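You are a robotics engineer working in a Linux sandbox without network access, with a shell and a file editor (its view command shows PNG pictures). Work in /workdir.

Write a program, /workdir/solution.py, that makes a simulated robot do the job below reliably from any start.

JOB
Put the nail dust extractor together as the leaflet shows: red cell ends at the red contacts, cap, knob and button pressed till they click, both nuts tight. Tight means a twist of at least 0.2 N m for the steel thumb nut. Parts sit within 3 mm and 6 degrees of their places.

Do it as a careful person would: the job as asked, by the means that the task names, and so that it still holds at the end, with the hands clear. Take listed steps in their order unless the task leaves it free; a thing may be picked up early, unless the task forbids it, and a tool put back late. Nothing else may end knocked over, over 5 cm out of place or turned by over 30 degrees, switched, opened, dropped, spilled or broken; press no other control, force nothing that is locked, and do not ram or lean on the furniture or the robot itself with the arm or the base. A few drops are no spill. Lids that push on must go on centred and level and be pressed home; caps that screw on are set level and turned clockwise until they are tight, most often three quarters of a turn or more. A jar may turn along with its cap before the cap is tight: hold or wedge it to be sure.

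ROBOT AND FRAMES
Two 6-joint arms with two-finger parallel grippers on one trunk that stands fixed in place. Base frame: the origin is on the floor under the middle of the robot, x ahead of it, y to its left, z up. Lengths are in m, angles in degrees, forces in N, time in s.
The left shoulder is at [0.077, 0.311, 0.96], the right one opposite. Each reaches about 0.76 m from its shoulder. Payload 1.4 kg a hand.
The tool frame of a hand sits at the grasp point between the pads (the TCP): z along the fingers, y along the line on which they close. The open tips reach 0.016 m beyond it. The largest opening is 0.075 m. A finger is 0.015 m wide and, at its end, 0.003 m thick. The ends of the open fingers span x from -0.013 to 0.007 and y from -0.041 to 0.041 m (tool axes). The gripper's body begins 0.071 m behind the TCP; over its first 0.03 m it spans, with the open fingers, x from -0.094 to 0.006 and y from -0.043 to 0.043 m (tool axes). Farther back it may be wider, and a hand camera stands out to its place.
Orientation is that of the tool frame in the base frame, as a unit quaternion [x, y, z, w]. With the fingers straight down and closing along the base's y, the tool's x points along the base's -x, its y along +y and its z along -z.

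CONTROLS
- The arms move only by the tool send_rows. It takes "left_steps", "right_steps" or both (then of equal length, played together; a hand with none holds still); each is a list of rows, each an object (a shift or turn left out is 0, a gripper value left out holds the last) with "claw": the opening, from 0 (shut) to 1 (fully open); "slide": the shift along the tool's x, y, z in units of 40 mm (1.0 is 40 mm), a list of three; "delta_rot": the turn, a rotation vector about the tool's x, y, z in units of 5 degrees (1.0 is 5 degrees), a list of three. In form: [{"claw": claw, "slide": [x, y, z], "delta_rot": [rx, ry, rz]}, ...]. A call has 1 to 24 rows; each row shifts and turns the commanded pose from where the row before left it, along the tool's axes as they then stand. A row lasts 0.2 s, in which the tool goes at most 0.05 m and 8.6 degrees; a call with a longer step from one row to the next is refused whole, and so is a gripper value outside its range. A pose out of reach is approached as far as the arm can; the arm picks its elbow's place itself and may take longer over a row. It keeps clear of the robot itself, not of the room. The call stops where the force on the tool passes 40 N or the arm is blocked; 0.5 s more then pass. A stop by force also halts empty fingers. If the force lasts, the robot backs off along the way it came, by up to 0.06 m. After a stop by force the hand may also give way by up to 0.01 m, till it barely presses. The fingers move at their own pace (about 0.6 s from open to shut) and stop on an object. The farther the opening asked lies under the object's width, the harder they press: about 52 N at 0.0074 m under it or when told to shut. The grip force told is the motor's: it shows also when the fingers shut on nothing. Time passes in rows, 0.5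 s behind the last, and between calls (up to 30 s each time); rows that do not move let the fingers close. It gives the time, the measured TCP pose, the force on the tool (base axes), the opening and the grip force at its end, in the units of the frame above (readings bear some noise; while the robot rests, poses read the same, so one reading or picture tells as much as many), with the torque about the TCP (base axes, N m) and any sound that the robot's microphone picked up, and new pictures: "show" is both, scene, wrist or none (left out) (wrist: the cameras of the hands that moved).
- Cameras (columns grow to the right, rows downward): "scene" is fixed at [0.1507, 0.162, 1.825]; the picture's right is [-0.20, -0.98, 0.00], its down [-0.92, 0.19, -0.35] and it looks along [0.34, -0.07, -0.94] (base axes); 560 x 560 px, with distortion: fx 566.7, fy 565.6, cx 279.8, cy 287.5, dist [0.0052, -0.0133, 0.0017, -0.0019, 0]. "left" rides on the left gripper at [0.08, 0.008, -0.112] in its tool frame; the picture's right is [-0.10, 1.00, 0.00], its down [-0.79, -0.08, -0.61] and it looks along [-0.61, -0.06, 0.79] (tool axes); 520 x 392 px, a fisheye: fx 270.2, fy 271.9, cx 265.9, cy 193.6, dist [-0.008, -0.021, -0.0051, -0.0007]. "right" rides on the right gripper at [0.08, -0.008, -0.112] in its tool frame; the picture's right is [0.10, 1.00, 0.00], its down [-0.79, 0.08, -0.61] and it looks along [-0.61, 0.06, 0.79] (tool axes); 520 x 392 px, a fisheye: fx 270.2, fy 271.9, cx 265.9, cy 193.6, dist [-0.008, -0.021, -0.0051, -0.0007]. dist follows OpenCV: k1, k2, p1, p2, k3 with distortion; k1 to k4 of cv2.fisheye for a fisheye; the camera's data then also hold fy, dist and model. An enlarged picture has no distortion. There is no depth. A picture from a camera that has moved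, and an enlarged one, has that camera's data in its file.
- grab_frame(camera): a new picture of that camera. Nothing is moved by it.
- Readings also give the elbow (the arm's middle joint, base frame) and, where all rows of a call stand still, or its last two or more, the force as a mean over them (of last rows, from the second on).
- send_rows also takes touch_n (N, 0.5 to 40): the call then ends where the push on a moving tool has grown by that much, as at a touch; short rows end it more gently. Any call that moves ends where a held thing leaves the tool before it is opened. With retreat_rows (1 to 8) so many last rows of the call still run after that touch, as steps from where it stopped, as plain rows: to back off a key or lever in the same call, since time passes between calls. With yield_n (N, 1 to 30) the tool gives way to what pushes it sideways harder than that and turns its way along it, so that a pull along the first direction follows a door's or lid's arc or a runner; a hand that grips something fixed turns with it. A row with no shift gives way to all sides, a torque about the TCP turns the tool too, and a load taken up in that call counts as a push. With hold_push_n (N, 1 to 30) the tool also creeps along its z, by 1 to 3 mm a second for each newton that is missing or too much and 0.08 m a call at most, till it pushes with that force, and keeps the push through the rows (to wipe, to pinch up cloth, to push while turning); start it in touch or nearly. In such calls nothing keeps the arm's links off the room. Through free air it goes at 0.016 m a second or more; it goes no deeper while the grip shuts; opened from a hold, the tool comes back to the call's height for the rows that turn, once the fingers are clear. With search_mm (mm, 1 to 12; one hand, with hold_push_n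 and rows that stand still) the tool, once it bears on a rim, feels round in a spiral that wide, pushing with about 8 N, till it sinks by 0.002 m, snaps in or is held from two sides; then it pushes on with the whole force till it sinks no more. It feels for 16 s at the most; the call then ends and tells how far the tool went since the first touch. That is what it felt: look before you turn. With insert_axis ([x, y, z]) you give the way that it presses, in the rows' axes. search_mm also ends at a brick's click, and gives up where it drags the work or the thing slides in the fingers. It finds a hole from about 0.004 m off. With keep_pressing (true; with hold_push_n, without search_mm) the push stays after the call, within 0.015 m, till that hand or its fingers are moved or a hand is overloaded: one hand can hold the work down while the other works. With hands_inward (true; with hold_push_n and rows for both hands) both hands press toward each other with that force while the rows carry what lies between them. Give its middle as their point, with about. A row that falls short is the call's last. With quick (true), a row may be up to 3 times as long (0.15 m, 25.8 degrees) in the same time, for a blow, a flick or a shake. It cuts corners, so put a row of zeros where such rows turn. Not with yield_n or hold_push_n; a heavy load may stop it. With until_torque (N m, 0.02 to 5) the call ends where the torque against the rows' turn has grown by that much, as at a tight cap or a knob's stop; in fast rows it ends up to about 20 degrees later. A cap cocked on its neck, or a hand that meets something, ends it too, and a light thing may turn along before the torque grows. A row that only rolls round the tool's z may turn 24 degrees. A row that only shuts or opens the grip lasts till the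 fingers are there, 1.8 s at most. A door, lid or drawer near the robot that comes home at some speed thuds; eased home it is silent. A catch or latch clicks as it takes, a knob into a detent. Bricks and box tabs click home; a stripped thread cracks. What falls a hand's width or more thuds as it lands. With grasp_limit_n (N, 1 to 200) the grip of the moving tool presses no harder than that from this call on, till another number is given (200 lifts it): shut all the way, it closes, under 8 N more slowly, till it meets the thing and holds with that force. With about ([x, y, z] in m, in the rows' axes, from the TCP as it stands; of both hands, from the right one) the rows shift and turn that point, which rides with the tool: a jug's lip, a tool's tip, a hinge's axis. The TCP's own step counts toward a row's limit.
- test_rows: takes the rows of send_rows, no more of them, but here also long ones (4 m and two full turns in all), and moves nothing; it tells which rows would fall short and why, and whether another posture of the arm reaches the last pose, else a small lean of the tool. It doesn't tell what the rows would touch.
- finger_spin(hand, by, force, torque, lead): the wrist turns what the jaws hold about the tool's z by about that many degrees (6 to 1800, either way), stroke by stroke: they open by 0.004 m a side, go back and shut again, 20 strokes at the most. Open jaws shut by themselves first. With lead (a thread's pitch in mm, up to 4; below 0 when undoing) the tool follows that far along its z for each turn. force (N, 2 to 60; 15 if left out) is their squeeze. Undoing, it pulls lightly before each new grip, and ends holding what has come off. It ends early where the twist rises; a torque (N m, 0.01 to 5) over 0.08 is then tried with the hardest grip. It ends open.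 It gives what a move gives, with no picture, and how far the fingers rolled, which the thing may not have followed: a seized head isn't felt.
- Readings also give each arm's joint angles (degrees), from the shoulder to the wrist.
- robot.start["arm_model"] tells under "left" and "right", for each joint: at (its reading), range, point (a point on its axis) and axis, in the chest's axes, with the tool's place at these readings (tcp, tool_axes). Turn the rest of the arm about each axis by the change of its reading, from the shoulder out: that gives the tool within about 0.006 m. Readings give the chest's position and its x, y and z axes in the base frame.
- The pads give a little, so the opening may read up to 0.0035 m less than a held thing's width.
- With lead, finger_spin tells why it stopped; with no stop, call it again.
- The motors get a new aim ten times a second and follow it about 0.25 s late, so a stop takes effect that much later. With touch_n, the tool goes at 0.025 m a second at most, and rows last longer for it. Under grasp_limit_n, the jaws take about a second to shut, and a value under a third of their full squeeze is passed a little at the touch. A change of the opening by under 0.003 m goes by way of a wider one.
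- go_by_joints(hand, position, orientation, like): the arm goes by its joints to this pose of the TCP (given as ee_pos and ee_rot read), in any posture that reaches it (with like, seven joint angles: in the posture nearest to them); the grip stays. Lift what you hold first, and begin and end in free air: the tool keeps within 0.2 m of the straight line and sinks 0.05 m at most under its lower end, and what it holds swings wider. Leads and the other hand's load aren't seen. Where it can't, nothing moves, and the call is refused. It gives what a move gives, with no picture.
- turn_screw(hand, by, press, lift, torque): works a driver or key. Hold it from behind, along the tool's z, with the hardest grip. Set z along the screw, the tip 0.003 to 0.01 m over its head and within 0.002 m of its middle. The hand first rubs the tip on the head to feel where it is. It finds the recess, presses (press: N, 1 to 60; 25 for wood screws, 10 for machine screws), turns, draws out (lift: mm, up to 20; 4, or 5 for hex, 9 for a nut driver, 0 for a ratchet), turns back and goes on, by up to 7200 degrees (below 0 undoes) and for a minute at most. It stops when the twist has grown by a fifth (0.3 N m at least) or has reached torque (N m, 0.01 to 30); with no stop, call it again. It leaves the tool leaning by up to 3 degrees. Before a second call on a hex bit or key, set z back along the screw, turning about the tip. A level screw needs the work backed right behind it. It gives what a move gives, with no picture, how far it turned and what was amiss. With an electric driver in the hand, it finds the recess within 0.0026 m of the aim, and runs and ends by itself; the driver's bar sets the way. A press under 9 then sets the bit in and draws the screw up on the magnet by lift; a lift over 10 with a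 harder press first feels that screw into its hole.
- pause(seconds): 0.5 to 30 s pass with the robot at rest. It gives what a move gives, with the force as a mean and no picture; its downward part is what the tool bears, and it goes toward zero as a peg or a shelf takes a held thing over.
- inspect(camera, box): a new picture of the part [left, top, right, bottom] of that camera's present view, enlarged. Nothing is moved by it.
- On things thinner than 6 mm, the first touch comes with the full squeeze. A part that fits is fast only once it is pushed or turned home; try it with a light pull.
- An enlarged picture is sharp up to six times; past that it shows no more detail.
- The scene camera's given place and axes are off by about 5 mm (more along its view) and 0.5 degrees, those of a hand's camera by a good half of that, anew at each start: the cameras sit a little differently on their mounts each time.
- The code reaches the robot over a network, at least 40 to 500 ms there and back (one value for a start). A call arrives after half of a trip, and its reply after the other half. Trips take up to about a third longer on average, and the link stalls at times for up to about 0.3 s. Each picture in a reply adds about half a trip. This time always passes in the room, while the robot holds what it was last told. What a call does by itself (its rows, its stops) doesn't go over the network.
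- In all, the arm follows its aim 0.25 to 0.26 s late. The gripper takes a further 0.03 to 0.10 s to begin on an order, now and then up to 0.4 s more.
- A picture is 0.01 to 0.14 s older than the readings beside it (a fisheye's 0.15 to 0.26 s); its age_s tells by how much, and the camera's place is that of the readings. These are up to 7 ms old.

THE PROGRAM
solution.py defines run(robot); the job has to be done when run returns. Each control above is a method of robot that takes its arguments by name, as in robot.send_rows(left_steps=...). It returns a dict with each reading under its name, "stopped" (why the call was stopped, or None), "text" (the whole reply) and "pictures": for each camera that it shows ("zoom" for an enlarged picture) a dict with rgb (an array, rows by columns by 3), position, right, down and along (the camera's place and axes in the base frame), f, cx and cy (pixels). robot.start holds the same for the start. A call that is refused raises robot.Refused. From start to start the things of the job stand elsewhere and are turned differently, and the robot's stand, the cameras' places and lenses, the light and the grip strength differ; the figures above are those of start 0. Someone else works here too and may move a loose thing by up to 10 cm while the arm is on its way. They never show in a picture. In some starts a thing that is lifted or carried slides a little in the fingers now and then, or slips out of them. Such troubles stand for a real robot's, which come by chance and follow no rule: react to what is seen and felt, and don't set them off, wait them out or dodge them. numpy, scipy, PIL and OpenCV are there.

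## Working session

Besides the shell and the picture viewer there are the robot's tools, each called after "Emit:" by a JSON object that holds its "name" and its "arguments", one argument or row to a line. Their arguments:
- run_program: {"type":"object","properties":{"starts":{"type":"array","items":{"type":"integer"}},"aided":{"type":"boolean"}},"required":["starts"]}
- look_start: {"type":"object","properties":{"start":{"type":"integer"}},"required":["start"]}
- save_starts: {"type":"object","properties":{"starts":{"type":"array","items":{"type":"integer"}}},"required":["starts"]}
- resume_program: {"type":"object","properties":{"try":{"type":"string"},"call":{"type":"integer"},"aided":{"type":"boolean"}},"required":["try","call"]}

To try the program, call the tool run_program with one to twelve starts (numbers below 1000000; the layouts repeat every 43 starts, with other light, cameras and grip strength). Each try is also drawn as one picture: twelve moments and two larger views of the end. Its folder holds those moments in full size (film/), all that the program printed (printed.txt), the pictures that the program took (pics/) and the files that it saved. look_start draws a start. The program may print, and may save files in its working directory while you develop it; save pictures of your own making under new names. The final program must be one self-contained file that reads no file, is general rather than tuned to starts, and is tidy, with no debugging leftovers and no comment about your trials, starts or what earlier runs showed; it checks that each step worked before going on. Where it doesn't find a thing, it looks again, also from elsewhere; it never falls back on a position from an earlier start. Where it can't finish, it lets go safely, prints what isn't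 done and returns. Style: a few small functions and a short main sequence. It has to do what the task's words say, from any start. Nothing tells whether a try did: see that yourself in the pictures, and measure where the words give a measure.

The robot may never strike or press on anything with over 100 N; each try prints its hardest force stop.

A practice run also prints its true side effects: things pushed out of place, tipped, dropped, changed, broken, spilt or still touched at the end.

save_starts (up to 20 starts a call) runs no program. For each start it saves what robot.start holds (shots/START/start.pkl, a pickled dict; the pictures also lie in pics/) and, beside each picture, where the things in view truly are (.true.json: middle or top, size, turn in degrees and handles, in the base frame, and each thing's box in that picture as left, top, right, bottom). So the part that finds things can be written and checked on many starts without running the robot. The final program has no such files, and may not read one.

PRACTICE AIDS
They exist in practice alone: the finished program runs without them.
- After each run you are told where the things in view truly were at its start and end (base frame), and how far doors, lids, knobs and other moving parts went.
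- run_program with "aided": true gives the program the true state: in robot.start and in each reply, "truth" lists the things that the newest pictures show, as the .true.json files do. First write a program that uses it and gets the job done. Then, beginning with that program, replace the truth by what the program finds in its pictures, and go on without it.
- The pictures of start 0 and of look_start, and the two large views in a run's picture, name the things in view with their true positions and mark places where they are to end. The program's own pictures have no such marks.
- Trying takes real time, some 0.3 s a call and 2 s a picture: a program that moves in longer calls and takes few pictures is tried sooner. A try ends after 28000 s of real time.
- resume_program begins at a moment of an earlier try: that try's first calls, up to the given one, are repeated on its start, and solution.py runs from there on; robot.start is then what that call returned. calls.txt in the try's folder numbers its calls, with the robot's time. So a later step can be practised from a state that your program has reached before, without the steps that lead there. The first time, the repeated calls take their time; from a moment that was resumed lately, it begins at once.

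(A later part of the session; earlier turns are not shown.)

```bash
cd /workdir && cat src/h_fit.py src/i_nut.py src/z_main.py; cat dev/L.sh; cat dev/ev.py
```

```text
# ---------------------------------------------------------------- fitting parts

PECKS = [(0, 0), (0, 0), (1.3, 0), (-1.3, 0), (0, 1.3), (0, -1.3), (2.6, 0), (-2.6, 0)]  # mm along and across the sight
LEDGE = 78.7 * MM  # just over the frame's middle bar


def wide_view(bench, arm, blockers=()):
    view = arm.look(apply(bench.housing, np.array([0, 0, 0.04])), 0.13)
    view.blockers += blockers
    return view


def study_housing(bench, arm, blockers=()):
    """The housing's pose as this hand finds it here, even if it has been moved."""
    view = wide_view(bench, arm, blockers)
    housing = sight_housing(bench, arm, view)
    if housing is None:
        bench.calibration.loosen(40, 8)
        housing = sight_housing(bench, arm, view)
    if housing is None:
        raise Trouble("the housing is not seen")
    return housing


def study_seat(bench, arm, step, housing):
    """Finds the seat in a picture of the whole housing and a close one."""
    wide = wide_view(bench, arm, [(step.kind.shape, arm.pose @ arm.held)])
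    close = arm.look(raised(housing @ step.seat, step.entry * MM / 2)[:3, 3], step.kind.shape.radius + 0.025)
    close.blockers = wide.blockers
    seen = fit(bench.shape, housing, [wide, close], spread(2, 0.3), (7, 3.5, 2, 1.3))
    note("seat", seen.support, offset(seen.pose @ step.seat, housing @ step.seat) * U); keep("seat wide", wide, [(bench.shape, seen.pose)]); first = seen.pose  # dbg
    if step.guide:
        seen = fit(step.guide, seen.pose, [close], spread([0.7, 0.7, 0.05], [0.02, 0.02, 0.3]), (5, 2.5, 1.5))
        note("guide", seen.support, offset(seen.pose @ step.seat, first @ step.seat) * U)  # dbg
    keep("seat", close, [(step.guide or bench.shape, seen.pose), (step.kind.shape, arm.pose @ arm.held)])  # dbg
    return nearest_turn(step.kind, seen.pose @ step.seat, arm.pose @ arm.held)


def line_up(bench, arm, step, housing, peck):
    """Brings the part to just over its seat; gives that and the shoulder's turn down to the entry."""
    seat = nearest_turn(step.kind, housing @ step.seat, arm.pose @ arm.held)
    sight = unit((seat - arm.pose @ arm.mount)[:3, 3] * [1, 1, 0])
    shift = frame((peck[0] * sight + peck[1] * np.cross([0, 0, 1], sight) + [0, 0, step.entry]) * MM)
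    hover(arm, shift @ seat @ inv(arm.held))
    for _ in range(3):
        seat, before = study_seat(bench, arm, step, housing), arm.q
        angle = arm.mend(shift @ seat @ inv(arm.held), arm.held[:3, 3], 0.5 * MM)
        if arm.q is before:
            break
    return seat, angle


def height_over(arm, seat):
    """How many mm the part in the hand stands over its seat."""
    note("   at", offset(arm.pose @ arm.held, seat) * U)  # dbg
    return (arm.pose @ arm.held - seat)[2, 3] / MM


def press_in(plan, step, seat, angle):
    """Lowers the part by that turn of the shoulder and on into its seat; False if it doesn't go in."""
    arm, point = plan.arm, plan.arm.held[:3, 3]
    arm.sink(angle + arm.swing(3.5 * MM))
    if height_over(arm, seat) > step.entry - 2.5:
        arm.push(point, 6)
    if height_over(arm, seat) > step.entry - 2.5:
        return False
    arm.play(arm.lead(arm.line(arm.pose, seat @ inv(arm.held), 0.004)))
    arm.rest()
    for force in (10, 18, 28) if step.clicks else (6, 11):
        arm.push(point, force)
        if arm.clicks > 0 if step.clicks else height_over(arm, seat) < 2.5:
            step.clicks and height_over(arm, seat)  # dbg
            return True
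    return False


def hold_over(plan, step, seat, angle):
    """Lowers a filter as far as the fingers fit, to be dropped into its pocket from there."""
    arm = plan.arm
    tips = apply(step.seat @ inv(arm.held), gripper_shape(round(plan.width)).points)[:, 2].min()
    arm.sink(angle - arm.swing(LEDGE - tips - step.entry * MM))
    settle(arm, raised(seat, LEDGE - tips) @ inv(arm.held), arm.held[:3, 3])
    height_over(arm, seat)  # dbg
    return True


def start_thread(plan, step, seat, angle):
    """Turns a nut on its stud under a light push; False if it doesn't sink onto the thread."""
    arm = plan.arm
    arm.sink(angle + arm.swing(3.5 * MM))
    height_over(arm, seat)  # dbg
    arm.push(arm.held[:3, 3], 5)
    height_over(arm, seat)  # dbg
    twist(arm, arm.held[:3, 3], plan.goal.runs(plan.way)[0].span, 0.25)
    study_hold(arm, plan)
    return height_over(arm, seat) < step.entry - 4


def insert(bench, plan, step):
    """Takes the part in the hand to its seat, trying round about it till it goes in."""
    arm, kind, seat = plan.arm, step.kind, raised(plan.put @ inv(plan.hold), -step.drop * MM)
    finish, arm.clicks = {FILTER: hold_over, NUT: start_thread}.get(kind, press_in), 0
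    for peck in PECKS:
        arm.travel(raised(seat, (step.entry + 25) * MM) @ inv(arm.held), bench.headroom(arm, seat @ inv(arm.held)))
        study_hold(arm, plan)
        housing = study_housing(bench, arm, [(kind.shape, arm.pose @ arm.held)])
        seat, angle = line_up(bench, arm, step, housing, peck)
        if finish(plan, step, seat, angle):
            return
        keep("missed", arm.look(apply(arm.pose, arm.held[:3, 3]), kind.shape.radius + 0.02), [(kind.shape, arm.pose @ arm.held), (bench.shape, housing)])  # dbg
        arm.withdraw((step.entry + 15 - height_over(arm, seat)) * MM)
    raise Trouble(f"the {kind.name} does not go in")


def check_seat(bench, plan, step):
    """Looks at a part that has been left at its seat, and notes it as fitted unless it lies high or askew."""
    arm, part, kind = plan.arm, plan.part, step.kind
    arm.set_grip(WIDEST)
    housing = study_housing(bench, arm, [(kind.shape, part.pose)])
    seat = nearest_turn(kind, housing @ step.seat, part.pose)
    view = close_up(arm, kind, seat, [(bench.shape, housing)])
    turns = [seat @ spot(yaw=yaw) for yaw in ((0, 13, 26, 39) if kind is FAN else (0,))]
    seated = refine(kind, turns, view, spread([1, 1, 0.7], [0.5, 0.5, 5 if kind is FAN else 1])).pose
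    low, high = (refine(kind, [raised(seated, height * MM) for height in heights], view, cov, enough=1) for heights, cov in (
        ((0,), spread([1, 1, 0.7], 1)), ((0, 4, 8), spread([1.5, 1.5, 3], 4))))
    rise = (apply(high.pose, kind.shape.points) - apply(seat, kind.shape.points))[:, 2].max()
    note("rise", rise / MM, low.support, high.support)  # dbg
    if kind is not NUT and rise > 4 * MM and high.support > max(low.support + 0.05, 0.45):
        part.pose = high.pose
    else:
        bench.add(step, part, step.seat @ spot(yaw=yaw_of(inv(housing @ step.seat) @ seated) / DEG * (kind is FAN)))
# ---------------------------------------------------------------- the nuts

Run = namedtuple("Run", "cost start opening span")


class Strokes(Holds):
    """The holds on a nut from which the hand can turn it clockwise."""

    def runs(self, way):
        """The options for a way to hold it, with the degrees through which the hand can turn from there; the best first."""
        options, hold, runs = list(self.options(way)), hold_pose(self.kind, *way[1:]), []
        limit = min([cost for cost, _, _ in options], default=0) + 2.5
        turns = {round(yaw_of(inv(self.pose) @ option[1] @ inv(hold)) / DEG / 15) % ROUND: option
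                 for option in options if option[0] < limit}
        for turn, (cost, T, opening) in turns.items():
            span = 15 * next(k for k in range(ROUND) if k == 12 or (turn - k - 1) % ROUND not in turns)
            runs += [Run(cost + 120 / span, T, opening, span)] if span else []
        return sorted(runs, key=lambda run: run.cost)

    def best(self, way):
        if way not in self.known:
            self.known[way] = (self.runs(way) + [(np.inf, None, None)])[0][:3]
        return self.known[way]

    def longest(self):
        """The arm and the run that serve best for many strokes."""
        runs = [(run.span - 20 * run.cost - abs(way[2]) / 3, way[0], run)
                for way in sorted(self.ways, key=self.floor)[:20] for run in self.runs(way)]
        if not runs:
            raise Trouble("a nut is out of reach")
        return max(runs, key=lambda run: run[0])[1:]


def arc(arm, start, centre, angle, pace=7):
    """Joint angles that turn the tool clockwise about an upright axis, by pace degrees a row, while it can follow."""
    poses = [frame(centre) @ spot(yaw=-yaw) @ frame(-centre) @ start for yaw in between(0, angle, int(abs(angle) / pace) + 1)]
    return [q for q, _ in takewhile(lambda joints: joints[1] > 2 * DEG, map(arm.joints, poses))]


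def twist(arm, point, angle, torque, pace=7):
    """Turns the nut at a point of the tool, pushing it lightly down; True if it resists with that torque."""
    path = arc(arm, arm.pose, apply(arm.pose, point), angle, pace)
    aims = [aim - 3.5 * arm.rates(q, point)[2] / STIFFNESS for aim, q in zip(arm.lead(path), path)]
    before, moment = arm.pose @ frame(point), arm.reading[arm.side + "_moment"]  # dbg
    with suppress(Trouble):
        arm.play(aims + aims[-1:], until_torque=torque)
    resists = "torque" in (arm.halted or "")
    note("  twist", angle, len(path), resists, offset(arm.pose @ frame(point), before) * U, "M", moment, arm.reading[arm.side + "_moment"], "F", arm.reading[arm.side + "_contact_force"], arm.opening)  # dbg
    arm.rest()
    return resists


def stroke(bench, arm, step, hold, span, firm):
    """Swings the open hand back, takes the nut afresh and turns it; True if it resists."""
    seat = bench.housing @ step.seat
    back = (yaw_of(seat @ hold @ inv(arm.pose)) / DEG + 60) % 360 - 60
    arm.follow(arc(arm, seat @ hold, seat[:3, 3], back)[::-1] + [arm.leaning(seat @ hold)] * 2)
    sight_housing(bench, arm, wide_view(bench, arm))
    note("stroke", firm, "hand", offset(arm.pose, bench.housing @ step.seat @ hold) * U)  # dbg
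    arm.set_grip(0, grasp_limit_n=40 if firm else 20)
    if abs(arm.opening - 24.5) > 3:
        raise Trouble("the fingers have missed the nut")
    point = (inv(arm.pose) @ bench.housing @ step.seat)[:3, 3] * [1, 0, 1]
    return twist(arm, point, 20, 0.28, 1.2) if firm else twist(arm, point, span, 0.15)


def tighten(bench, step):
    """Turns a nut in light strokes till it resists; it is tight once it also withstands a slow, firm one."""
    note("===== tighten"); checkpoint(bench, step)  # dbg
    strokes = Strokes(bench, Part(NUT, step.seat), bench.housing @ step.seat, seated=True)
    arm, run = strokes.longest()
    note("plan strokes", arm.side, run.cost, run.span, "tilt", 180 - tilt_of(run.start) / DEG)  # dbg
    hold, firm, afresh = inv(strokes.pose) @ run.start, False, True
    bench.make_room(arm)
    arm.set_grip(48)
    for _ in range(3200 // run.span + 10):
        try:
            if afresh:
                arm.travel(raised(bench.housing @ step.seat, 0.04) @ hold)
                arm.go(raised(study_housing(bench, arm) @ step.seat, 0.01) @ hold, 0.008)
            resists, afresh = stroke(bench, arm, step, hold, run.span, firm), False
        except Trouble as trouble:
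            note("TROUBLE", trouble)  # dbg
            resists, afresh = False, True
        arm.set_grip(48, grasp_limit_n=200)
        if resists or afresh:
            arm.withdraw(0.05 if firm or afresh else 0.015)
        if resists and firm:
            return
        firm = resists
    raise Trouble("a nut does not get tight")
# ---------------------------------------------------------------- the job

def next_move(bench, step):
    """The handiest move that takes a part to the step's seat, or to where it can be taken there from."""
    parts, seat = [part for part in bench.loose if part.kind is step.kind], bench.housing @ step.seat
    parts = [part for part in parts if part.overlaps(*bench.assembly)] or parts
    if not parts:
        return Plan(np.inf)
    if step.drop and norm(parts[0].place - seat[:3, 3]) < 0.015 and len(bench.mishaps) % 4 < 3:
        plan = plan_nudge(bench, parts[0], nearest_turn(step.kind, seat, parts[0].pose))
        if plan.cost < np.inf:
            return plan
    goal = (Strokes if step.kind is NUT else Holds)(bench, parts[0], raised(seat, step.drop * MM), seated=True)
    sources = [Holds(bench, part, part.pose) for part in parts]
    plan = min((plan_move(source, goal) for source in sources), key=lambda p: p.cost)
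    if plan.cost > 6:
        plan = min([plan] + [plan_rest(source, goal) for source in sources], key=lambda p: p.cost)
    if plan.cost > 16 and goal.least < np.inf:
        plan = min([plan] + [plan_shove(bench, part) for part in parts], key=lambda p: p.cost)
    return plan


def carry_out(bench, plan, step):
    note("plan", step.kind.name, plan.arm.side, plan.action, "cost", plan.cost, "tilt", 180 - tilt_of(plan.hold) / DEG, plan.width, plan.opening, plan.release, (plan.arm.joints(plan.pick)[0] / DEG).round(), (plan.arm.joints(plan.put)[0] / DEG).round())  # dbg
    bench.make_room(plan.arm)
    if not close_in(bench, plan):
        return
    if plan.action in ("shove", "nudge"):
        shove(plan)
    elif plan.action == "rest":
        pick_up(bench, plan)
        put_down(bench, plan, plan.put @ inv(plan.hold), plan.release)
    else:
        pick_up(bench, plan)
        insert(bench, plan, step)
        let_go(bench, plan, plan.release)
    if plan.action in ("seat", "nudge"):
        bench.mishaps.append(plan.way)
        check_seat(bench, plan, step)


def recover(bench, plan):
    """After a mishap the part goes back to where it lay, if it is still in the hand."""
    arm = plan.arm
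    bench.mishaps.append(plan.way)
    for _ in range(3):
        with suppress(Trouble):
            arm.send([{}] * 2)
            if arm.held is None or arm.opening < plan.width / 2:
                arm.held = None
                arm.set_grip(max(plan.opening, arm.opening))
                return arm.withdraw(0.05)
            arm.withdraw(0.03)
            return put_down(bench, plan, plan.part.pose, plan.opening)
    raise Trouble(f"the {arm.side} arm is stuck")


def fit_step(bench, step):
    """Finds, moves and checks a part till it sits in the step's seat."""
    note("=====", step.kind.name); checkpoint(bench, step)  # dbg
    bench.mishaps, surveys = [], bench.surveys
    for _ in range(16):
        plan = next_move(bench, step)
        if plan.cost == np.inf and bench.surveys > surveys + 2:
            raise Trouble(f"no {step.kind.name} is found within reach")
        try:
            take_stock(bench) if plan.cost == np.inf else carry_out(bench, plan, step)
        except Trouble as trouble:
            note("TROUBLE", trouble)  # dbg
            if plan.arm is None:
                raise
            recover(bench, plan)
        if step in bench.placed:
            return
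    raise Trouble(f"the {step.kind.name} could not be fitted")


def run(robot):
    LOG["robot"] = robot  # dbg
    try:  # dbg
        bench = resumed(robot)  # dbg
        if bench is None:  # dbg
            bench = Bench(robot)
            set_up(bench)
        for step in STEPS:
            if wanted(step):
                try:
                    if step not in bench.placed: fit_step(bench, step)  # dbg
                    if step.kind is NUT and step not in bench.__dict__.setdefault("tight", []): tighten(bench, step); bench.tight.append(step)  # dbg
                except Trouble as t: note("GIVEN UP", t); break  # dbg
        note("DONE")  # dbg
    except SystemExit: pass  # dbg
    except Exception: import traceback; note(traceback.format_exc()[-1500:]); print("EXC")  # dbg
L () 
{ 
    grep -E "^[0-9]+\|" runs/$1/log.txt | awk -F'|' -v a=$2 -v b=$3 '$1>=a && $1<=b' | grep -vE "kept|follow|stock|mend|checkpoint|${4:-zzz}" | sed -E 's/^([0-9]+)\|[0-9]+ +/\1 /; s/ +/ /g; s/\[ /[/g; s/ sd \[.*//' | cut -c1-${W:-110}
}
"""ev.py batch: one line per try: events per step"""
import sys,glob,re
for d in sorted(glob.glob(f'/workdir/runs/{sys.argv[1]}_start*'),key=lambda d:int(d.split('start')[1])):
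    if sys.argv[2:] and d.split('start')[1] not in sys.argv[2:]: continue
    out=[]; cur=None
    for l in open(d+'/log.txt',errors='ignore'):
        m=re.match(r'(\d+)\|(\d+) +(.*)',l)
        if not m: continue
        n,t=m[1],m[3]
        if t.startswith('====='): cur=[t[6:9]+'@'+n,[]]; out.append(cur)
        elif cur is None: continue
        elif t.startswith('plan ') and 'strokes' not in t: a=re.search(r'(left|right) (\w+) cost ([\d.]+) tilt ([\d.]+)',t); cur[1].append(a[2][:2].replace('se','S')+a[1][0]+str(round(float(a[4]))))
        elif t.startswith('plan strokes'): cur[1].append('span'+t.split()[4])
        elif t.startswith('TROUBLE'): cur[1].append('!'+n+':'+' '.join(w for w in t.split()[1:] if w not in('the','does','is','in','to','its'))[:28])
        elif t.startswith('stock'): cur[1].append('stock')
        elif t.startswith('lost'): cur[1].append('lost')
        elif 'kept' in t and '_missed' in t: cur[1].append('x')
        elif t.startswith('twist'): cur[1].append('T' if 'True' in t else 't')
        elif t.startswith('GIVEN') or t.startswith('DONE') or 'Traceback' in t: cur[1].append(t[:34])
        elif 'STOP' in t and 'torque' not in t: cur[1].append('STOP'+n+t[t.index('STOP')+4:][:24])
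    print(d.split('start')[1]+':',' | '.join(h+' '+re.sub(r'(?<=\b[tTx]) (?=[tTx]\b)','',' '.join(e)) for h,e in out if len(e)>1+(h[:3]=='mot')))
```

```bash
cd /workdir && python dev/ev.py 017; cat dev/ms.py; cat dev/d.py; cat dev/mock.py | head -120
```

```text
0: kno@278 Sl25 Sl25 | fil@495 Sr45 Sr45 | fil@543 shl40 Sl40 Sl40 !632:hand not get place Sl45 Sl45 | gri@683 rer25 Sr45 x !759:grille not sit well fingers rer45 rer45 Sl45 xxxxxxxx !1371:grille not go rel5 Sr45 xx !1563:a place out of reach stock stock stock GIVEN UP no grille is found within DONE
1: cel@216 Sr0 Sr10 | wri@336 Sr5 Sr0 | fil@452 Sl25 Sl20 | fil@495 Sr30 Sr45 Sr40 | was@586 Sl15 xxxxxxxx !787:washer not go Sl25 | was@833 Sl35 xx | nut@935 Sl20 Sl20 t | tig@996 span135 tttttttttttttttTT | nut@1122 Sr15 Sr20 txtxtxtxtxtxt | tig@1308 span135 tttttttttttt GIVEN UP wall clock 2432.80
3: mot@28 stock rel25 Sr35 | cel@284 rer25 Sr15 | kno@360 Sr25 Sr25 | fil@551 Sl35 nur37 nur23 | fil@679 shr41 Sr25 Sr30 !816:fingers have missed filter Sr25 Sr20 !907:hand not get place Sr20 | was@1037 Sl35 xx | was@1124 Sr25 x | nut@1196 Sl40 Sl40 txtxtxtxtxtxt | tig@1393 span90 tt GIVEN UP wall clock 2990.10
4: cel@191 Sr5 rer15 !238:hand not get place rer0 !247:right arm was stopped: out o rer15 !308:hand not get place rer15 !354:hand not get place rer0 !362:right arm was stopped: out o rer15 Sr5 | cel@463 shr177 shr167 shr178 shr172 shr179 shr179 shr178 shr178 shr178 shr178 shr178 !567:hand not get place shr178 shr178 shr178 shr178 shr180 GIVEN UP the cell could not be fit DONE
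6: mot@35 stock Sl10 Sl15 | cap@166 Sl15 Sl15 | cel@259 Sr5 x | kno@372 Sl5 Sl5 | fra@484 Sl15 x | fil@558 Sl25 Sl20 | fil@612 Sr25 nul27 | gri@696 Sr35 xxxxxxx | was@1096 Sl10 x | was@1160 Sl25 xx | nut@1239 Sl10 Sl10 txtxt | tig@1349 span180 tttttttttttTT | nut@1459 Sr25 Sr25 GIVEN UP wall clock 2553.30
7: cel@185 Sr0 Sr0 | wri@361 Sr0 Sr0 | fil@449 Sl30 Sl20 | was@667 Sr20 xx | nut@765 Sl15 Sl20 Sl25 Sl25 txtxtxtxtxtxt | tig@947 span135 tttttttttttttttTT | nut@1073 Sl35 !1099:hand not get place Sl45 txtxt | tig@1193 span120 ttttttttttttttttt STOP1321 stopped in row 15 (righ GIVEN UP wall clock 2443.20
8: mot@28 stock Sl15 Sl10 | fan@104 Sl10 x | kno@333 Sl5 Sl5 | but@376 Sl5 !401:hand not get place Sl10 !433:hand not get place Sl15 !464:hand not get place Sl20 !493:hand not get place Sl5 | fil@618 Sr40 !752:right arm was stopped: out o
9: mot@35 stock Sl15 Sl15 | but@337 Sl0 Sl0 | fil@470 Sl20 Sl20 | gri@561 Sr10 x | was@645 Sl10 xxxxxxxx !866:washer not go Sr20 | was@921 Sr5 x | nut@996 Sl20 Sl20 t | tig@1064 span180 !1073:fingers have missed nut !1082:fingers have missed nut !1091:fingers have missed nut !1100:fingers have missed nut !1109:fingers have missed nut !1118:fingers have missed nut !1127:fingers have missed nut !1136:fingers have missed nut !1145:fingers have missed nut !1154:fingers have missed nut !1163:fingers have missed nut !1172:fingers have missed nut !1181:fingers have missed nut !1190:fingers have missed nut !1199:fingers have missed nut !1208:fingers have missed nut !1217:fingers have missed nut !1226:fingers have missed nut !1235:fingers have missed nut !1244:fingers have missed nut !1253:fingers have missed nut !1262:fingers have missed nut !1271:fingers have missed nut !1280:fingers have missed nut !1289:fingers have missed nut !1298:fingers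 have missed nut !1307:fingers have missed nut GIVEN UP a nut does not get tight DONE
10: mot@32 stock Sl5 !72:motor not sit well fingers stock Sl5 | fan@148 rel30 Sl0 | but@401 Sl5 lost stock Sr0 lost stock Sl5 lost stock Sr0 lost GIVEN UP no button is found within DONE
11: fil@437 Sr20 nul9 | gri@571 Sr15 x | was@657 Sl5 Sl5 | was@748 Sl10 Sl10 | nut@798 Sl5 Sl5 t | tig@854 span180 tttttttttttTT | nut@964 Sl10 Sl10 !993:nut not sit well fingers Sr0 txt | tig@1073 span180 tttttttttttTtTT DONE
12: mot@26 stock Sl25 Sl25 !74:motor not sit well fingers stock Sl25 | cel@258 rer5 Sl20 Sl20 | but@423 Sl5 Sl5 | wri@470 Sr35 xx | fil@634 rer30 rer20 Sl30 | fil@726 shl47 shl48 shl40 Sl45 shl40 shl40 shl40 shl40 stock stock shl41 !925:hand not get place stock GIVEN UP no filter is found within DONE
13: kno@261 Sr10 Sl10 | but@309 Sl0 Sl5 | fil@463 Sr20 Sr20 | was@645 Sr5 Sr5 Sr10 !661:right arm was stopped: out o Sr10 Sr0 Sr0 x | nut@733 Sr25 Sl20 t | tig@772 span180 tttttttttttTT | nut@883 Sr0 Sr0 !891:right arm was stopped: out o Sr0 !899:right arm was stopped: out o Sr30 !906:right arm was stopped: out o rer15 Sr10 txtxt | tig@1035 span180 ttttttttttttTtTtTT DONE
"""ms.py batch: every first contact of a peck: own estimate of the miss, in sight axes (along, across), and the outcome"""
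from d import *
import re
for d in sorted(glob.glob(f'/workdir/runs/{sys.argv[1]}_start*'),key=lambda d:int(d.split('start')[1])):
    L=[(int(m[1]),m[2]) for l in open(d+'/log.txt',errors='ignore') if (m:=re.match(r'(\d+)\|\d+ +(.*)',l))]
    vec=lambda t:np.array(t[t.index('[')+1:t.index(']')].split(),float)
    kind=None; out={}; state=0
    for i,(n,t) in enumerate(L):
        if t.startswith('====='): kind=t[6:9]+str(n)
        if t.startswith('kept') and t.endswith('_seat'): last=t.split()[1]; state=1
        if t.startswith('mend'): att=int(t.split()[1])
        if state==1 and t.startswith('at ') and re.search(sys.argv[2],kind):
            state=0; p=pickle.load(open(f'{d}/{last}.pkl','rb')); a=unit((p['items'][1][1]-p['pose'])[:3,3]*[1,1,0]); v=vec(t)
            nxt=next((u for _,u in L[i:] if '_missed' in u or u.startswith(('check_seat','TROUBLE','====='))),'')
            out.setdefault(kind,[]).append('%.1f,%.1f,z%.0f%s'%(v[:3]@a,v[:3]@np.cross([0,0,1],a),v[2],'x' if 'missed' in nxt else ''))
    print(d.split('start')[1]+':',' | '.join(k+' '+' '.join(v) for k,v in out.items()))
import sys,pickle,time,json,glob; sys.path.insert(0,'/workdir'); sys.path.insert(0,'/workdir/dev')
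from solution import *
from mont import mont
np.set_printoptions(precision=2,suppress=True,linewidth=200)
U=np.array([1e3]*3+[1/DEG]*3)
def draw(view,items,scale=1,text=None):
    im=cv2.resize(view.rgb[:,:,::-1].copy(),None,fx=scale,fy=scale,interpolation=cv2.INTER_CUBIC)
    im=(255*(im/255.)**.75).astype(np.uint8)
    for k,(sh,T) in enumerate(items):
        for p in (view.project(view.edges(sh,T,5000)[0])+.5)*scale-.5: cv2.circle(im,tuple((p*16).astype(int)),12,[(255,0,255),(0,255,255),(255,255,0)][k%3],-1,cv2.LINE_AA,4)
    if text: cv2.putText(im,text,(4,16),0,.55,(0,0,0),3); cv2.putText(im,text,(4,16),0,.55,(0,255,255),1)
    return im
def load(run,name='data'): return pickle.load(open(f'/workdir/runs/{run}/{name}.pkl','rb'))
import solution as _S
_C={}
def _sol(x):
    k=(len(x),float(x[-1].sum()))
    if k not in _C: _C[k]=Shape(x); _C[k].tag='assembly'
    return _C[k]
def shape_of(tag):
    if tag is None: return None
    if isinstance(tag,tuple): return gripper_shape(tag[1]) if tag[0]=='gripper' else STEPS[tag[1]].guide if tag[0]=='guide' else _sol(tag[1])
    if tag in('mat','deck'): return MAT if tag=='mat' else DECK
    return {'housing':HOUSING,'fingers':OPEN_FINGERS}.get(tag) or [k for k in _S.KINDS if k.name==tag][0].shape
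def kept(path):
    path=path[:-4] if path[-4]=='.' else path
    d=pickle.load(open(path+'.pkl','rb')); pic=dict(rgb=cv2.imread(path+'.png')[:,:,::-1].copy(),f=d['f'],cx=d['c'][0],cy=d['c'][1])
    d['view']=View(pic,d['pose'],[(shape_of(t),T) for t,T in d['blockers']]); d['items']=[(shape_of(t),T) for t,T in d['items']]; d['name']=path.split('/')[-3][4:]+' '+path.split('/')[-1]
    return d
def views(run,pat='*'): return [kept(f) for f in sorted(glob.glob(f'/workdir/runs/{run}/views/{pat}.pkl'))]
def traces(run):
    f=open(f'/workdir/runs/{run}/trace.pkl','rb'); out=[]
    while True:
        try: out.append(pickle.load(f))
        except EOFError: return out
"""mock.py layout [kinds]: runs the job on ideal kinematics with blind vision, to catch Python errors"""
import os,shutil
from q1 import *
import solution as S
s=int(sys.argv[1]); d=f'/tmp/mock_start{s}'; shutil.rmtree(d,ignore_errors=True); os.makedirs(d); os.chdir(d)
class R:
    class Refused(Exception): pass
    def __init__(me):
        me.start=pickle.load(open(f'/workdir/shots/{s}/start.pkl','rb')); me._n=0; me.t=0; me.width=0; me.tw=0
        me.q={k:read_joints(me.start,k) for k in SIGN}; me.cmd={k:read_pose(me.start,k) for k in SIGN}; me.w={k:75 for k in SIGN}
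    def reply(me,stopped=None):
        me._n+=1; me.t+=.8; r=dict(time_s=me.t,stopped=stopped,text='heard: snap'*(me._n%2))
        for k,g in SIGN.items():
            q=me.q[k]/DEG; T=forward(k,me.q[k])
            r.update({k+'_ee_pos':T[:3,3],k+'_ee_rot':Rotation.from_matrix(T[:3,:3]).as_quat(),k+'_joint angles':[-g*q[0],q[1],0,q[2],q[3],90+g*q[4],g*q[5]],k+'_grip_width':me.w[k]*MM,k+'_contact_force':[0,0,0],k+'_moment':[0,0,0],k+'_grasp_force':0})
        return r
    def send_rows(me,left_steps=None,right_steps=None,**o):
        stop=None
        for k,rows in (('left',left_steps),('right',right_steps)):
            if rows is not None: assert 1<=len(rows)<=24,len(rows)
            for row in rows or []:
                a,b=np.array(row.get('slide',[0]*3))*.04,np.array(row.get('delta_rot',[0.]*3))*5*DEG; me.t+=.2
                assert norm(a)<=.05 and norm(b)<=8.6*DEG,row
                me.cmd[k]=me.cmd[k]@frame(a,rot(*b)); c=inverse(k,me.cmd[k]); me.q[k]=np.clip(me.q[k],c-lag(c,np.ones(6))*.88,c-lag(c,-np.ones(6))*.88)
                if 'claw' in row: me.w[k]=max(row['claw']*75,me.width if me.cmd[k][2,3]<.885 else 0); me.t+=.6
            if rows and 'until_torque' in o:
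                me.tw+=1
                if me.tw%9>6: stop='the torque has grown'; me.cmd[k]=forward(k,me.q[k])
        return me.reply(stop)
    def go_by_joints(me,hand,position,orientation):
        me.cmd[hand]=frame(position,Rotation.from_quat(orientation).as_matrix()); me.q[hand]=inverse(hand,me.cmd[hand]); return me.reply()
    def inspect(me,camera,box):
        me._n+=1; me.t+=.4; assert box[2]>box[0]>=0
        return dict(pictures=dict(zoom=dict(rgb=np.zeros((8,8,3),np.uint8),f=1000,cx=4,cy=4)))
robot=R()
def set_up(b):
    f=fake(s); b.calibration.housing,b.calibration.errors,b.mat,b.loose=f.calibration.housing,f.calibration.errors,f.mat,f.loose
    b.loose.append(Part(NUT,next(free_spots(b,Part(NUT,np.eye(4))))))
S.set_up=set_up
S.fit=lambda shape,start,*a,**k: Fit(start,.7,spread(.2,.1))
S.refit=lambda shape,start,*a,**k: Fit(start,.7,spread(.2,.1))
S.guesses=lambda *a,**k: []
S.best_parts=lambda kind,found,*a,**k: [Part(kind,f[1],.7) for f in found[:1]]
S.keep=lambda *a,**k: None
g=S.pick_up
def grasp(bench,plan): robot.width=plan.width-1.2; return g(bench,plan)
S.pick_up=grasp
if sys.argv[2:]: S.CFG[s]=sys.argv[2:]
else: S.CFG.pop(s,None)
S.run(robot)
print(s,'sim %.0f s'%robot.t,robot._n,'calls, cpu %.0f'%time.process_time()); os.system("grep -E 'TROUBLE|GIVEN|DONE|no checkpoint' log.txt | head; grep -B4 -E '^[A-Za-z_.]*(Error|Exception)' log.txt")
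```

```bash
cd /workdir/dev && python ms.py 017 'was|nut|gri|fra|cap|kno|but|fan' | cut -c1-900; cat bias.py | head -40; grep TRUTH ../runs/017_start1/log.txt | sed -n '200,204p' | cut -c1-200
```

```text
0: fan95 -1.0,-0.7,z24 | cap145 -0.5,-0.5,z6 | kno278 -0.2,-0.3,z8 | but323 -0.7,-0.9,z8 | fra406 -0.6,-0.2,z41 | gri683 -15.6,-8.0,z50x -4.5,2.5,z30x -3.8,3.3,z32x -18.7,19.5,z20x -12.2,10.9,z34x -10.2,12.9,z34x -2.7,0.2,z34x -2.4,3.5,z33x -33.0,28.5,z23x -6.2,-1.7,z34x -23.8,-8.3,z35x
1: fan104 -1.0,0.1,z22 | cap138 -1.0,-0.5,z3 | kno259 -0.4,-0.4,z8 | but297 -0.6,0.2,z8 | fra385 -0.5,0.8,z34 | gri540 0.5,-1.7,z26 | was586 -1.2,1.0,z22x -0.8,-0.0,z22x 1.7,0.2,z23x -2.6,0.1,z22x -0.2,1.0,z22x -0.3,-0.4,z22x 2.9,-0.0,z22x -3.4,0.2,z22x -0.8,-0.3,z19 | was833 0.2,0.4,z21x 0.2,-0.3,z20x 0.9,-0.8,z18 | nut935 0.2,-0.6,z13 | nut1122 -0.2,0.3,z11x -0.3,1.1,z11x 0.9,0.2,z12x -1.1,0.1,z12x -0.1,1.7,z12x -0.6,-0.5,z12x 1.3,0.8,z6
3: fan148 -2.2,0.2,z18 | cap196 -0.6,-0.8,z5 | kno360 -0.5,0.1,z7 | but398 -0.8,-0.6,z11 | fra490 -0.9,0.7,z41 | gri973 -0.5,1.0,z33 | was1037 -1.9,-0.5,z21x -0.0,-2.2,z21x 0.8,-1.1,z21 | was1124 0.3,-0.9,z22x -0.5,0.2,z14 | nut1196 -0.6,-1.1,z12x -0.7,0.4,z12x 1.8,1.2,z12x -2.7,-2.1,z12x 0.1,2.2,z12x -1.3,-1.6,z12x 2.6,1.2,z12
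4: fan94 -2.6,-0.8,z17 | cap149 -1.1,0.4,z5
6: fan113 -0.5,-0.4,z25 | cap166 -1.5,0.2,z3 | kno372 -0.8,0.5,z5 | but412 -0.6,-0.7,z6 | fra484 -0.8,0.6,z36x -1.7,-0.5,z42 | gri696 -1.2,-0.1,z33x -0.4,-0.0,z36x -0.2,0.8,z34x -1.3,1.1,z33x -28.4,-17.1,z20x -23.2,-15.3,z17x -5.4,-6.7,z32x 0.2,-0.9,z31 | was1096 -0.3,0.7,z22x -0.1,-0.8,z21 | was1160 0.1,-0.9,z21x -0.3,0.4,z21x 0.3,-0.2,z18 | nut1239 -1.2,0.5,z12x -3.6,0.9,z12x -1.1,0.3,z12
7: fan112 -1.2,-0.1,z20 | cap149 -1.6,-0.9,z5 | kno278 -1.0,-0.4,z6 | but321 -0.5,-0.1,z5 | fra412 -0.9,0.6,z41 | gri549 -1.4,-0.8,z32 | was615 -0.4,0.1,z22 | was667 -0.9,0.9,z21x -1.9,1.2,z22x -0.0,-0.3,z16 | nut765 0.5,0.5,z13x -0.6,-1.0,z13x 1.2,0.5,z12x -1.2,0.8,z13x -0.4,1.3,z13x 0.4,-0.1,z13x 1.9,0.1,z11 | nut1073 0.0,-0.3,z13x -0.3,-0.3,z13x 1.3,1.2,z13
8: fan104 -0.6,-1.0,z26x 0.3,-0.3,z25 | cap168 -1.5,-0.7,z4 | kno333 -0.4,-0.2,z7 | but376 -0.0,-0.5,z7 | fra574 -0.9,0.8,z40
9: fan106 -0.9,-1.2,z19 | cap147 -1.9,0.0,z3 | kno301 -0.7,0.5,z6 | but337 -1.1,-0.5,z5 | fra420 -0.6,0.7,z40 | gri561 -5.0,-2.4,z34x -0.5,-0.3,z30 | was645 -1.2,-0.6,z16x -1.4,-0.9,z18x -0.8,0.7,z17x -2.5,-0.2,z19x -0.7,-0.5,z19x -0.6,-1.3,z22x 2.8,-0.1,z22x -2.2,0.5,z23x -1.0,0.6,z15 | was921 -1.3,0.5,z19x -1.0,-0.2,z18 | nut996 -3.8,2.7,z12
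10: fan148 -1.5,-1.6,z24 | cap216 -1.4,-0.6,z7 | kno349 -0.3,0.3,z7
11: fan101 -0.6,-0.6,z25 | cap137 -0.6,-0.8,z5 | kno280 -0.7,0.7,z7 | but319 -0.8,-0.0,z9 | fra398 -0.9,-0.2,z43 | gri571 -0.6,-0.8,z30x -0.4,-1.6,z27 | was657 -1.4,-0.3,z16 -1.0,-0.2,z18 | was748 -0.2,-1.0,z21 | nut798 0.2,0.5,z12 | nut964 -0.5,0.5,z13x 0.0,1.2,z12
12: fan165 -0.6,0.5,z25 | cap216 -0.2,-0.5,z7 | kno384 -0.1,-0.8,z8 | but423 -0.3,-0.8,z7 | fra563 -0.7,0.8,z41
13: fan103 -1.5,-1.6,z19 | cap145 -0.8,-0.2,z3 | kno261 -0.9,-0.2,z5 | but309 -0.8,0.4,z8 | fra404 -0.5,-0.3,z42 | gri546 -0.9,-1.2,z25 | was596 0.1,0.1,z21 | was645 -2.0,1.4,z21x 0.1,0.4,z20 | nut733 -0.2,0.0,z12 | nut883 -0.8,0.5,z11x -0.9,0.9,z12x 0.6,0.8,z11
from d import *
import re,collections
R=collections.defaultdict(list)
for run in sorted(glob.glob('/workdir/runs/%s_*'%sys.argv[1])):
    at=None; hv=None
    for l in open(run+'/log.txt'):
        if '===== ' in l: kind=l.split('===== ')[1].strip(); at=None
        m=re.search(r'kept (\S+held\S+)',l)
        if m: hv=m[1]
        if re.search(r'\| *\d+ +at \[',l): at=np.array([float(x) for x in re.findall(r'-?\d+\.?\d*',l.split('at')[1])])
        if (' placed ' in l) and 'kept' not in l and at is not None:
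            d=pickle.load(open(f'{run}/{hv}.pkl','rb')); s=unit((d['items'][0][1]-d['pose'])[:3,3]*[1,1,0]); c=np.cross([0,0,1],s)
            R[kind].append([at[:3]@s,at[:3]@c,at[2]]); at=None
for k,v in R.items(): print(k,' '.join('(%.1f %.1f %.1f)'%tuple(x) for x in v))
```

```bash
cd /workdir && . dev/L.sh; W=150 L 017_start1 1122 1230 "TEXT|sink" | head -90
```

```text
1122 ===== nut
1122 plan nut right seat cost 2.02 tilt 15.00 25.50 41.50 41.50 [18. 36. 113. 8. 7. -23.] [23. 52. 56. 57. 8. 20.]
1126 TRUTH rubber washer (0.516, 0.057, 0.832) -7.00 0 
1126 TRUTH power button (0.394, 0.05, 0.779) 17.00 0 
1126 relocated nut 0.71 [-4.76 -3.58 4.1 -12.1 4.54 -0.1 ] z 744.15 tilt 0.47
1126 plan nut right seat cost 2.05 tilt 20.00 25.50 49.50 41.50 [20. 37. 107. 20. 15. 36.] [22. 48. 64. 52. 15. 35.]
1129 relocated nut 0.73 [0.37 0.57 0.09 0.43 -0.46 0. ] z 744.24 tilt 0.63
1131 check_place nut 0.68 [-0.59 0.69 0.09 0.28 -0.41 0. ] shown 1.00
1134 check_place nut 0.62 [0.06 0.81 -0.18 0.45 -0.49 0. ] shown 1.00
1142 settled [-1.12 -0.78 -1.17 0.44 0.32 -0.26]
1143 closed 23.10 25.50
1145 TRUTH steel thumb nut (0.436, -0.138, 0.781) 38.00 1 
1145 study_hold nut 0.58 [-0.23 0.13 -0.25 1.46 0.47 0. ] shown 0.79
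1147 TRUTH steel thumb nut (0.518, -0.094, 0.885) 38.00 1 
1147 study_hold nut 0.55 [-0.11 -0.31 0.29 0.06 -0.05 0.11] shown 0.78
1148 housing right 0.61 [0.21 1.23 0.15 0.07 -0.17 0.08]
1150 TRUTH steel thumb nut (0.519, -0.093, 0.864) 38.00 0 
1151 seat 0.63 [-0.6 0.33 0.47 -0.29 -0.17 -0.17]
1151 guide 0.76 [-0.54 -1.47 -0.01 0. 0. -0.24]
1154 TRUTH steel thumb nut (0.517, -0.094, 0.863) 38.00 1 
1155 seat 0.63 [-0.64 -0.1 0.08 -0.23 -0.13 -0.21]
1155 guide 0.76 [-0.54 -1.55 -0.01 0. 0. -0.25]
1157 at [-0.39 -0.06 11.41 -0.02 0.75 -0.05]
1158 push 5 [-0.49 -0.67 -1.53 -0.16 0.18 -0.04] [5.7, 1.9, 8.5]
1159 at [-0.44 0.16 11.4 -0.05 0.71 -0.04]
1160 twist 105 16 False [2.49 1.93 -1.06 0.47 -0.43 -104.65] M [0.01, -0.11, 0.01] [0.07, -0.09, 0.09] F [-11.9, -8.4, 0.8] 23.10
1162 TRUTH steel thumb nut (0.519, -0.089, 0.856) -67.00 1 
1162 study_hold nut 0.58 [-0.66 0.58 0.64 0.1 0.18 0. ] shown 0.78
1162 at [2.93 2.41 11.74 1.38 0.32 -105.01]
1163 at [2.93 2.41 11.74 1.38 0.32 -105.01]
1168 TRUTH steel thumb nut (0.515, -0.093, 0.882) 38.00 1 
1168 study_hold nut 0.56 [-0.35 -0.65 0.58 -0.01 0.06 -0. ] shown 0.78
1169 housing right 0.62 [0.44 -0.09 -0.05 -0.01 -0.14 0. ]
1171 TRUTH steel thumb nut (0.517, -0.091, 0.864) 38.00 0 
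1172 seat 0.61 [-0.08 -0.15 0.52 -0.27 -0.11 -0.18]
1172 guide 0.62 [-0.69 -1.62 -0.01 0. 0. -0.28]
1178 TRUTH steel thumb nut (0.518, -0.094, 0.863) 38.00 1 
1179 seat 0.64 [-0.35 0.42 0.65 -0.23 -0.13 -0.18]
1179 guide 0.77 [-0.66 -1.47 -0.01 0. 0. -0.26]
1181 at [-1.09 0.23 11.17 -0.5 0.26 0.09]
1182 push 5 [-0.4 -0.88 -1.48 -0.19 0.19 -0.01] [0.7, 0.2, 6.6]
1183 at [-1. -0.25 11.14 -0.53 0.28 0.02]
1184 twist 105 16 False [1.33 3.47 -0.94 0.49 -0.26 -104.42] M [0.04, -0.11, -0.01] [0.12, -0.09, 0.05] F [-8.6, -5.9, 2.2] 23.10
1186 TRUTH steel thumb nut (0.518, -0.089, 0.856) -67.00 1 
1186 study_hold nut 0.57 [-0.58 0.48 0.57 -0.07 0.16 0. ] shown 0.78
1186 at [1.59 3.54 11.54 0.64 0.44 -104.79]
1187 at [1.59 3.54 11.54 0.64 0.44 -104.79]
1192 TRUTH steel thumb nut (0.516, -0.092, 0.881) 38.00 1 
1192 study_hold nut 0.55 [-0.29 -0.71 -0.58 0.58 -0.67 -0.05] shown 0.78
1193 housing right 0.62 [0.68 -0.08 -0.13 -0.02 -0.13 -0.02]
1195 TRUTH steel thumb nut (0.52, -0.092, 0.863) 38.00 1 
1196 seat 0.63 [-0.74 0.43 0.57 -0.17 -0.08 -0.15]
1196 guide 0.75 [-0.49 -1.48 -0.01 0. 0. -0.23]
1198 TRUTH steel thumb nut (0.518, -0.092, 0.863) 38.00 0 
1199 seat 0.64 [-0.86 0.6 0.5 -0.14 -0.06 -0.21]
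1199 guide 0.76 [-0.53 -1.52 -0.01 0. 0. -0.24]
1201 at [0.18 0.87 11.65 -0.22 0.42 0. ]
1202 push 5 [-0.57 -0.72 -1.4 -0.21 0.17 -0.01] [1.1, 1.0, 6.0]
1203 at [0.11 0.97 11.75 -0.28 0.38 0.07]
1204 twist 105 16 False [1.71 2.58 -0.94 0.48 -0.45 -104.79] M [0.02, -0.12, 0.01] [0.06, -0.08, 0.11] F [-13.3, -8.3, 0.9] 23.10
1206 TRUTH steel thumb nut (0.52, -0.089, 0.856) -67.00 0 
1206 study_hold nut 0.58 [-0.23 0.15 0.33 -0.38 -0.03 -0. ] shown 0.79
1206 at [3.33 2.8 11.53 0.71 -0.3 -105.06]
1207 at [3.33 2.8 11.53 0.71 -0.3 -105.06]
1212 TRUTH steel thumb nut (0.516, -0.093, 0.882) 38.00 1 
1212 study_hold nut 0.56 [-0.45 -0.76 0.69 0.03 0.31 0. ] shown 0.79
1213 housing right 0.60 [0.76 0.09 -0.14 0.02 -0.16 -0. ]
1215 TRUTH steel thumb nut (0.519, -0.094, 0.864) 39.00 1 
1216 seat 0.62 [0.11 0.01 0.66 -0.15 0.06 -0.17]
1216 guide 0.76 [-0.78 -1.47 -0.01 0. 0. -0.28]
1223 TRUTH steel thumb nut (0.518, -0.095, 0.863) 39.00 1 
1224 seat 0.62 [-0.79 0.37 0.52 -0.24 0.01 -0.13]
1224 guide 0.75 [-0.57 -1.52 -0.01 0. 0. -0.25]
1226 at [-0.56 -0.91 11.79 -0.56 0.01 0.06]
1227 push 5 [-0.42 -0.64 -1.57 -0.17 0.17 0.04] [-1.2, -0.1, 6.7]
1228 at [-0.72 -0.9 11.69 -0.57 0.04 0.07]
1229 twist 105 16 False [1.13 3.91 -1.13 0.73 -0.36 -104.51] M [0.0, -0.08, 0.01] [0.06, -0.1, 0.06] F [-14.2, -7.8, 1.1] 23.10
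```

```bash
cd /workdir && for s in 1 3 6 7 9 11 13; do echo "== $s"; awk -F'|' '/=====/{k=$2} /guide/ && (k~/washer|nut/) {print substr(k,index(k,"=====")+6,3), $1, $2}' runs/017_start$s/log.txt | sed -E 's/ [0-9]+ +guide//; s/ +/ /g' | awk '{k=$1; if (k!=p || NR%6==0) print; p=k}' | cut -c1-60 | paste -sd'|' | sed -E 's/ -?0\.0[01]? -?0\. -?0\. [^]]*\]//g' | cut -c1-700; done; cat dev/at.py; grep "TRUTH.*\(housing\|washer\)" runs/017_start1/log.txt | tail -5
```

```text
== 1
was 609 0.51 [-0.59 -0.16 0. 0. -0. 0.09]|was 661 0.53 [ 0.95 -0.97|was 710 0.54 [-0.34 -0.32|was 762 0.60 [-0.6|was 864 0.61 [-0.67 0.82|was 923 0.55 [ 0.09 -0.1|nut 965 0.72 [-0.86 -0.48 -0. 0. -0. 0.1 ]|nut 1172 0.62 [-0.69 -1.62|nut 1241 0.76 [-0.56 -1.46|nut 1295 0.56 [ 0.37 0.47
== 3
was 1069 0.50 [-0.49 0.58 0. 0. -0. 0.14]|was 1107 0.48 [ 0.2 0.22|was 1180 0.51 [ 0.68 0.22|nut 1232 0.50 [-0.56 0. -0. -0. -0. 0.09]|nut 1279 0.53 [-0.6 0.09 -0. -0. -0. 0.11]|nut 1333 0.64 [-1.01 -0.07
== 6
was 1118 0.69 [-1.25 0.21 -0. -0. -0. 0.23]|was 1180 0.54 [-0.28 0.85 -0. -0. -0. 0.04]|was 1225 0.53 [ 0.26 0.18 0. -0. -0. 0.06]|nut 1269 0.69 [ 0.1 -0.75 0. 0. 0. -0.09]|nut 1332 0.68 [ 0.01 -0.75 0. 0. 0. -0.08]
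== 7
was 645 0.55 [-1.02 -0.4 -0. 0. -0. 0.13]|was 727 0.52 [-0.11 0.06 0. -0. 0. -0.01]|nut 801 0.58 [-1.02 -0.42 -0. -0. -0. 0.12]|nut 880 0.73 [-1.32 -0.55|nut 934 0.61 [-1.28 -0.48|nut 1177 0.52 [-0.78 -0.32 -0. 0. -0. -0.17]
== 9
was 676 0.42 [ 0.68 -1.61|was 723 0.51 [ 0.66 -1.63|was 798 0.41 [ 0.33 -1.58|was 859 0.30 [-0.21 -0.66 0. 0. -0. -0.03]|was 976 0.73 [ 0.94 0.85 0. -0. 0. 0.25]|nut 1027 0.53 [-0.87 -0.94 -0. 0. -0. 0.04]
== 11
was 682 0.63 [-0.1 0.46 -0. -0. 0. 0.07]|was 736 0.68 [ 0.5 0.28 0. -0. 0. -0.06]|nut 836 0.75 [-0.2 0.44 -0. -0. -0. 0.08]|nut 1028 0.00 [0. 0. 0. 0. 0. 0.]
== 13
was 620 0.51 [-0.48 -0.24 -0. 0. -0. 0.06]|was 717 0.70 [-0.2 -0.8 -0. 0. 0. -0.12]|nut 759 0.52 [-0.73 -0.41 0. 0. -0. 0.08]|nut 1019 0.62 [-0.76 -0.65 -0. 0. -0. -0.19]
from d import *
import re
# at.py cols size run:callfrom-callto[:regex] ...
ims=[]
for a in sys.argv[3:]:
    run,rng,*pat=a.split(':'); lo,hi=map(int,(rng.split('-')*2)[:2])
    for l in open(f'/workdir/runs/{run}/log.txt'):
        m=re.match(r'(\d+)\|\d+ +kept (\S+)',l)
        if m and lo<=int(m[1])<=hi and re.search(pat[0] if pat else '.',m[2]):
            k=kept(f'/workdir/runs/{run}/{m[2]}'); ims.append(draw(k['view'],k['items'],1,run[9:]+' #'+m[1]+' '+m[2][10:]))
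print(len(ims)); mont(ims[:24],int(sys.argv[1]),'/tmp/m.png',int(sys.argv[2]) or None)
934|93 TRUTH rubber washer (0.518, -0.091, 0.832) -125.00 0 
1038|109 TRUTH rubber washer (0.518, -0.091, 0.832) -124.00 0 
1126|114 TRUTH rubber washer (0.516, 0.057, 0.832) -7.00 0 
1385|135 TRUTH rubber washer (0.516, 0.056, 0.832) -7.00 0 
1399|135 TRUTH rubber washer (0.516, 0.056, 0.832) -6.00 0 
```

```bash
cd /workdir/dev && python at.py 3 500 '017_start1:1151-1156:seat$' '017_start7:780-800:seat$' '017_start1:600-620:seat$' '017_start3:1220-1240:seat$' 
```

```text
6
```

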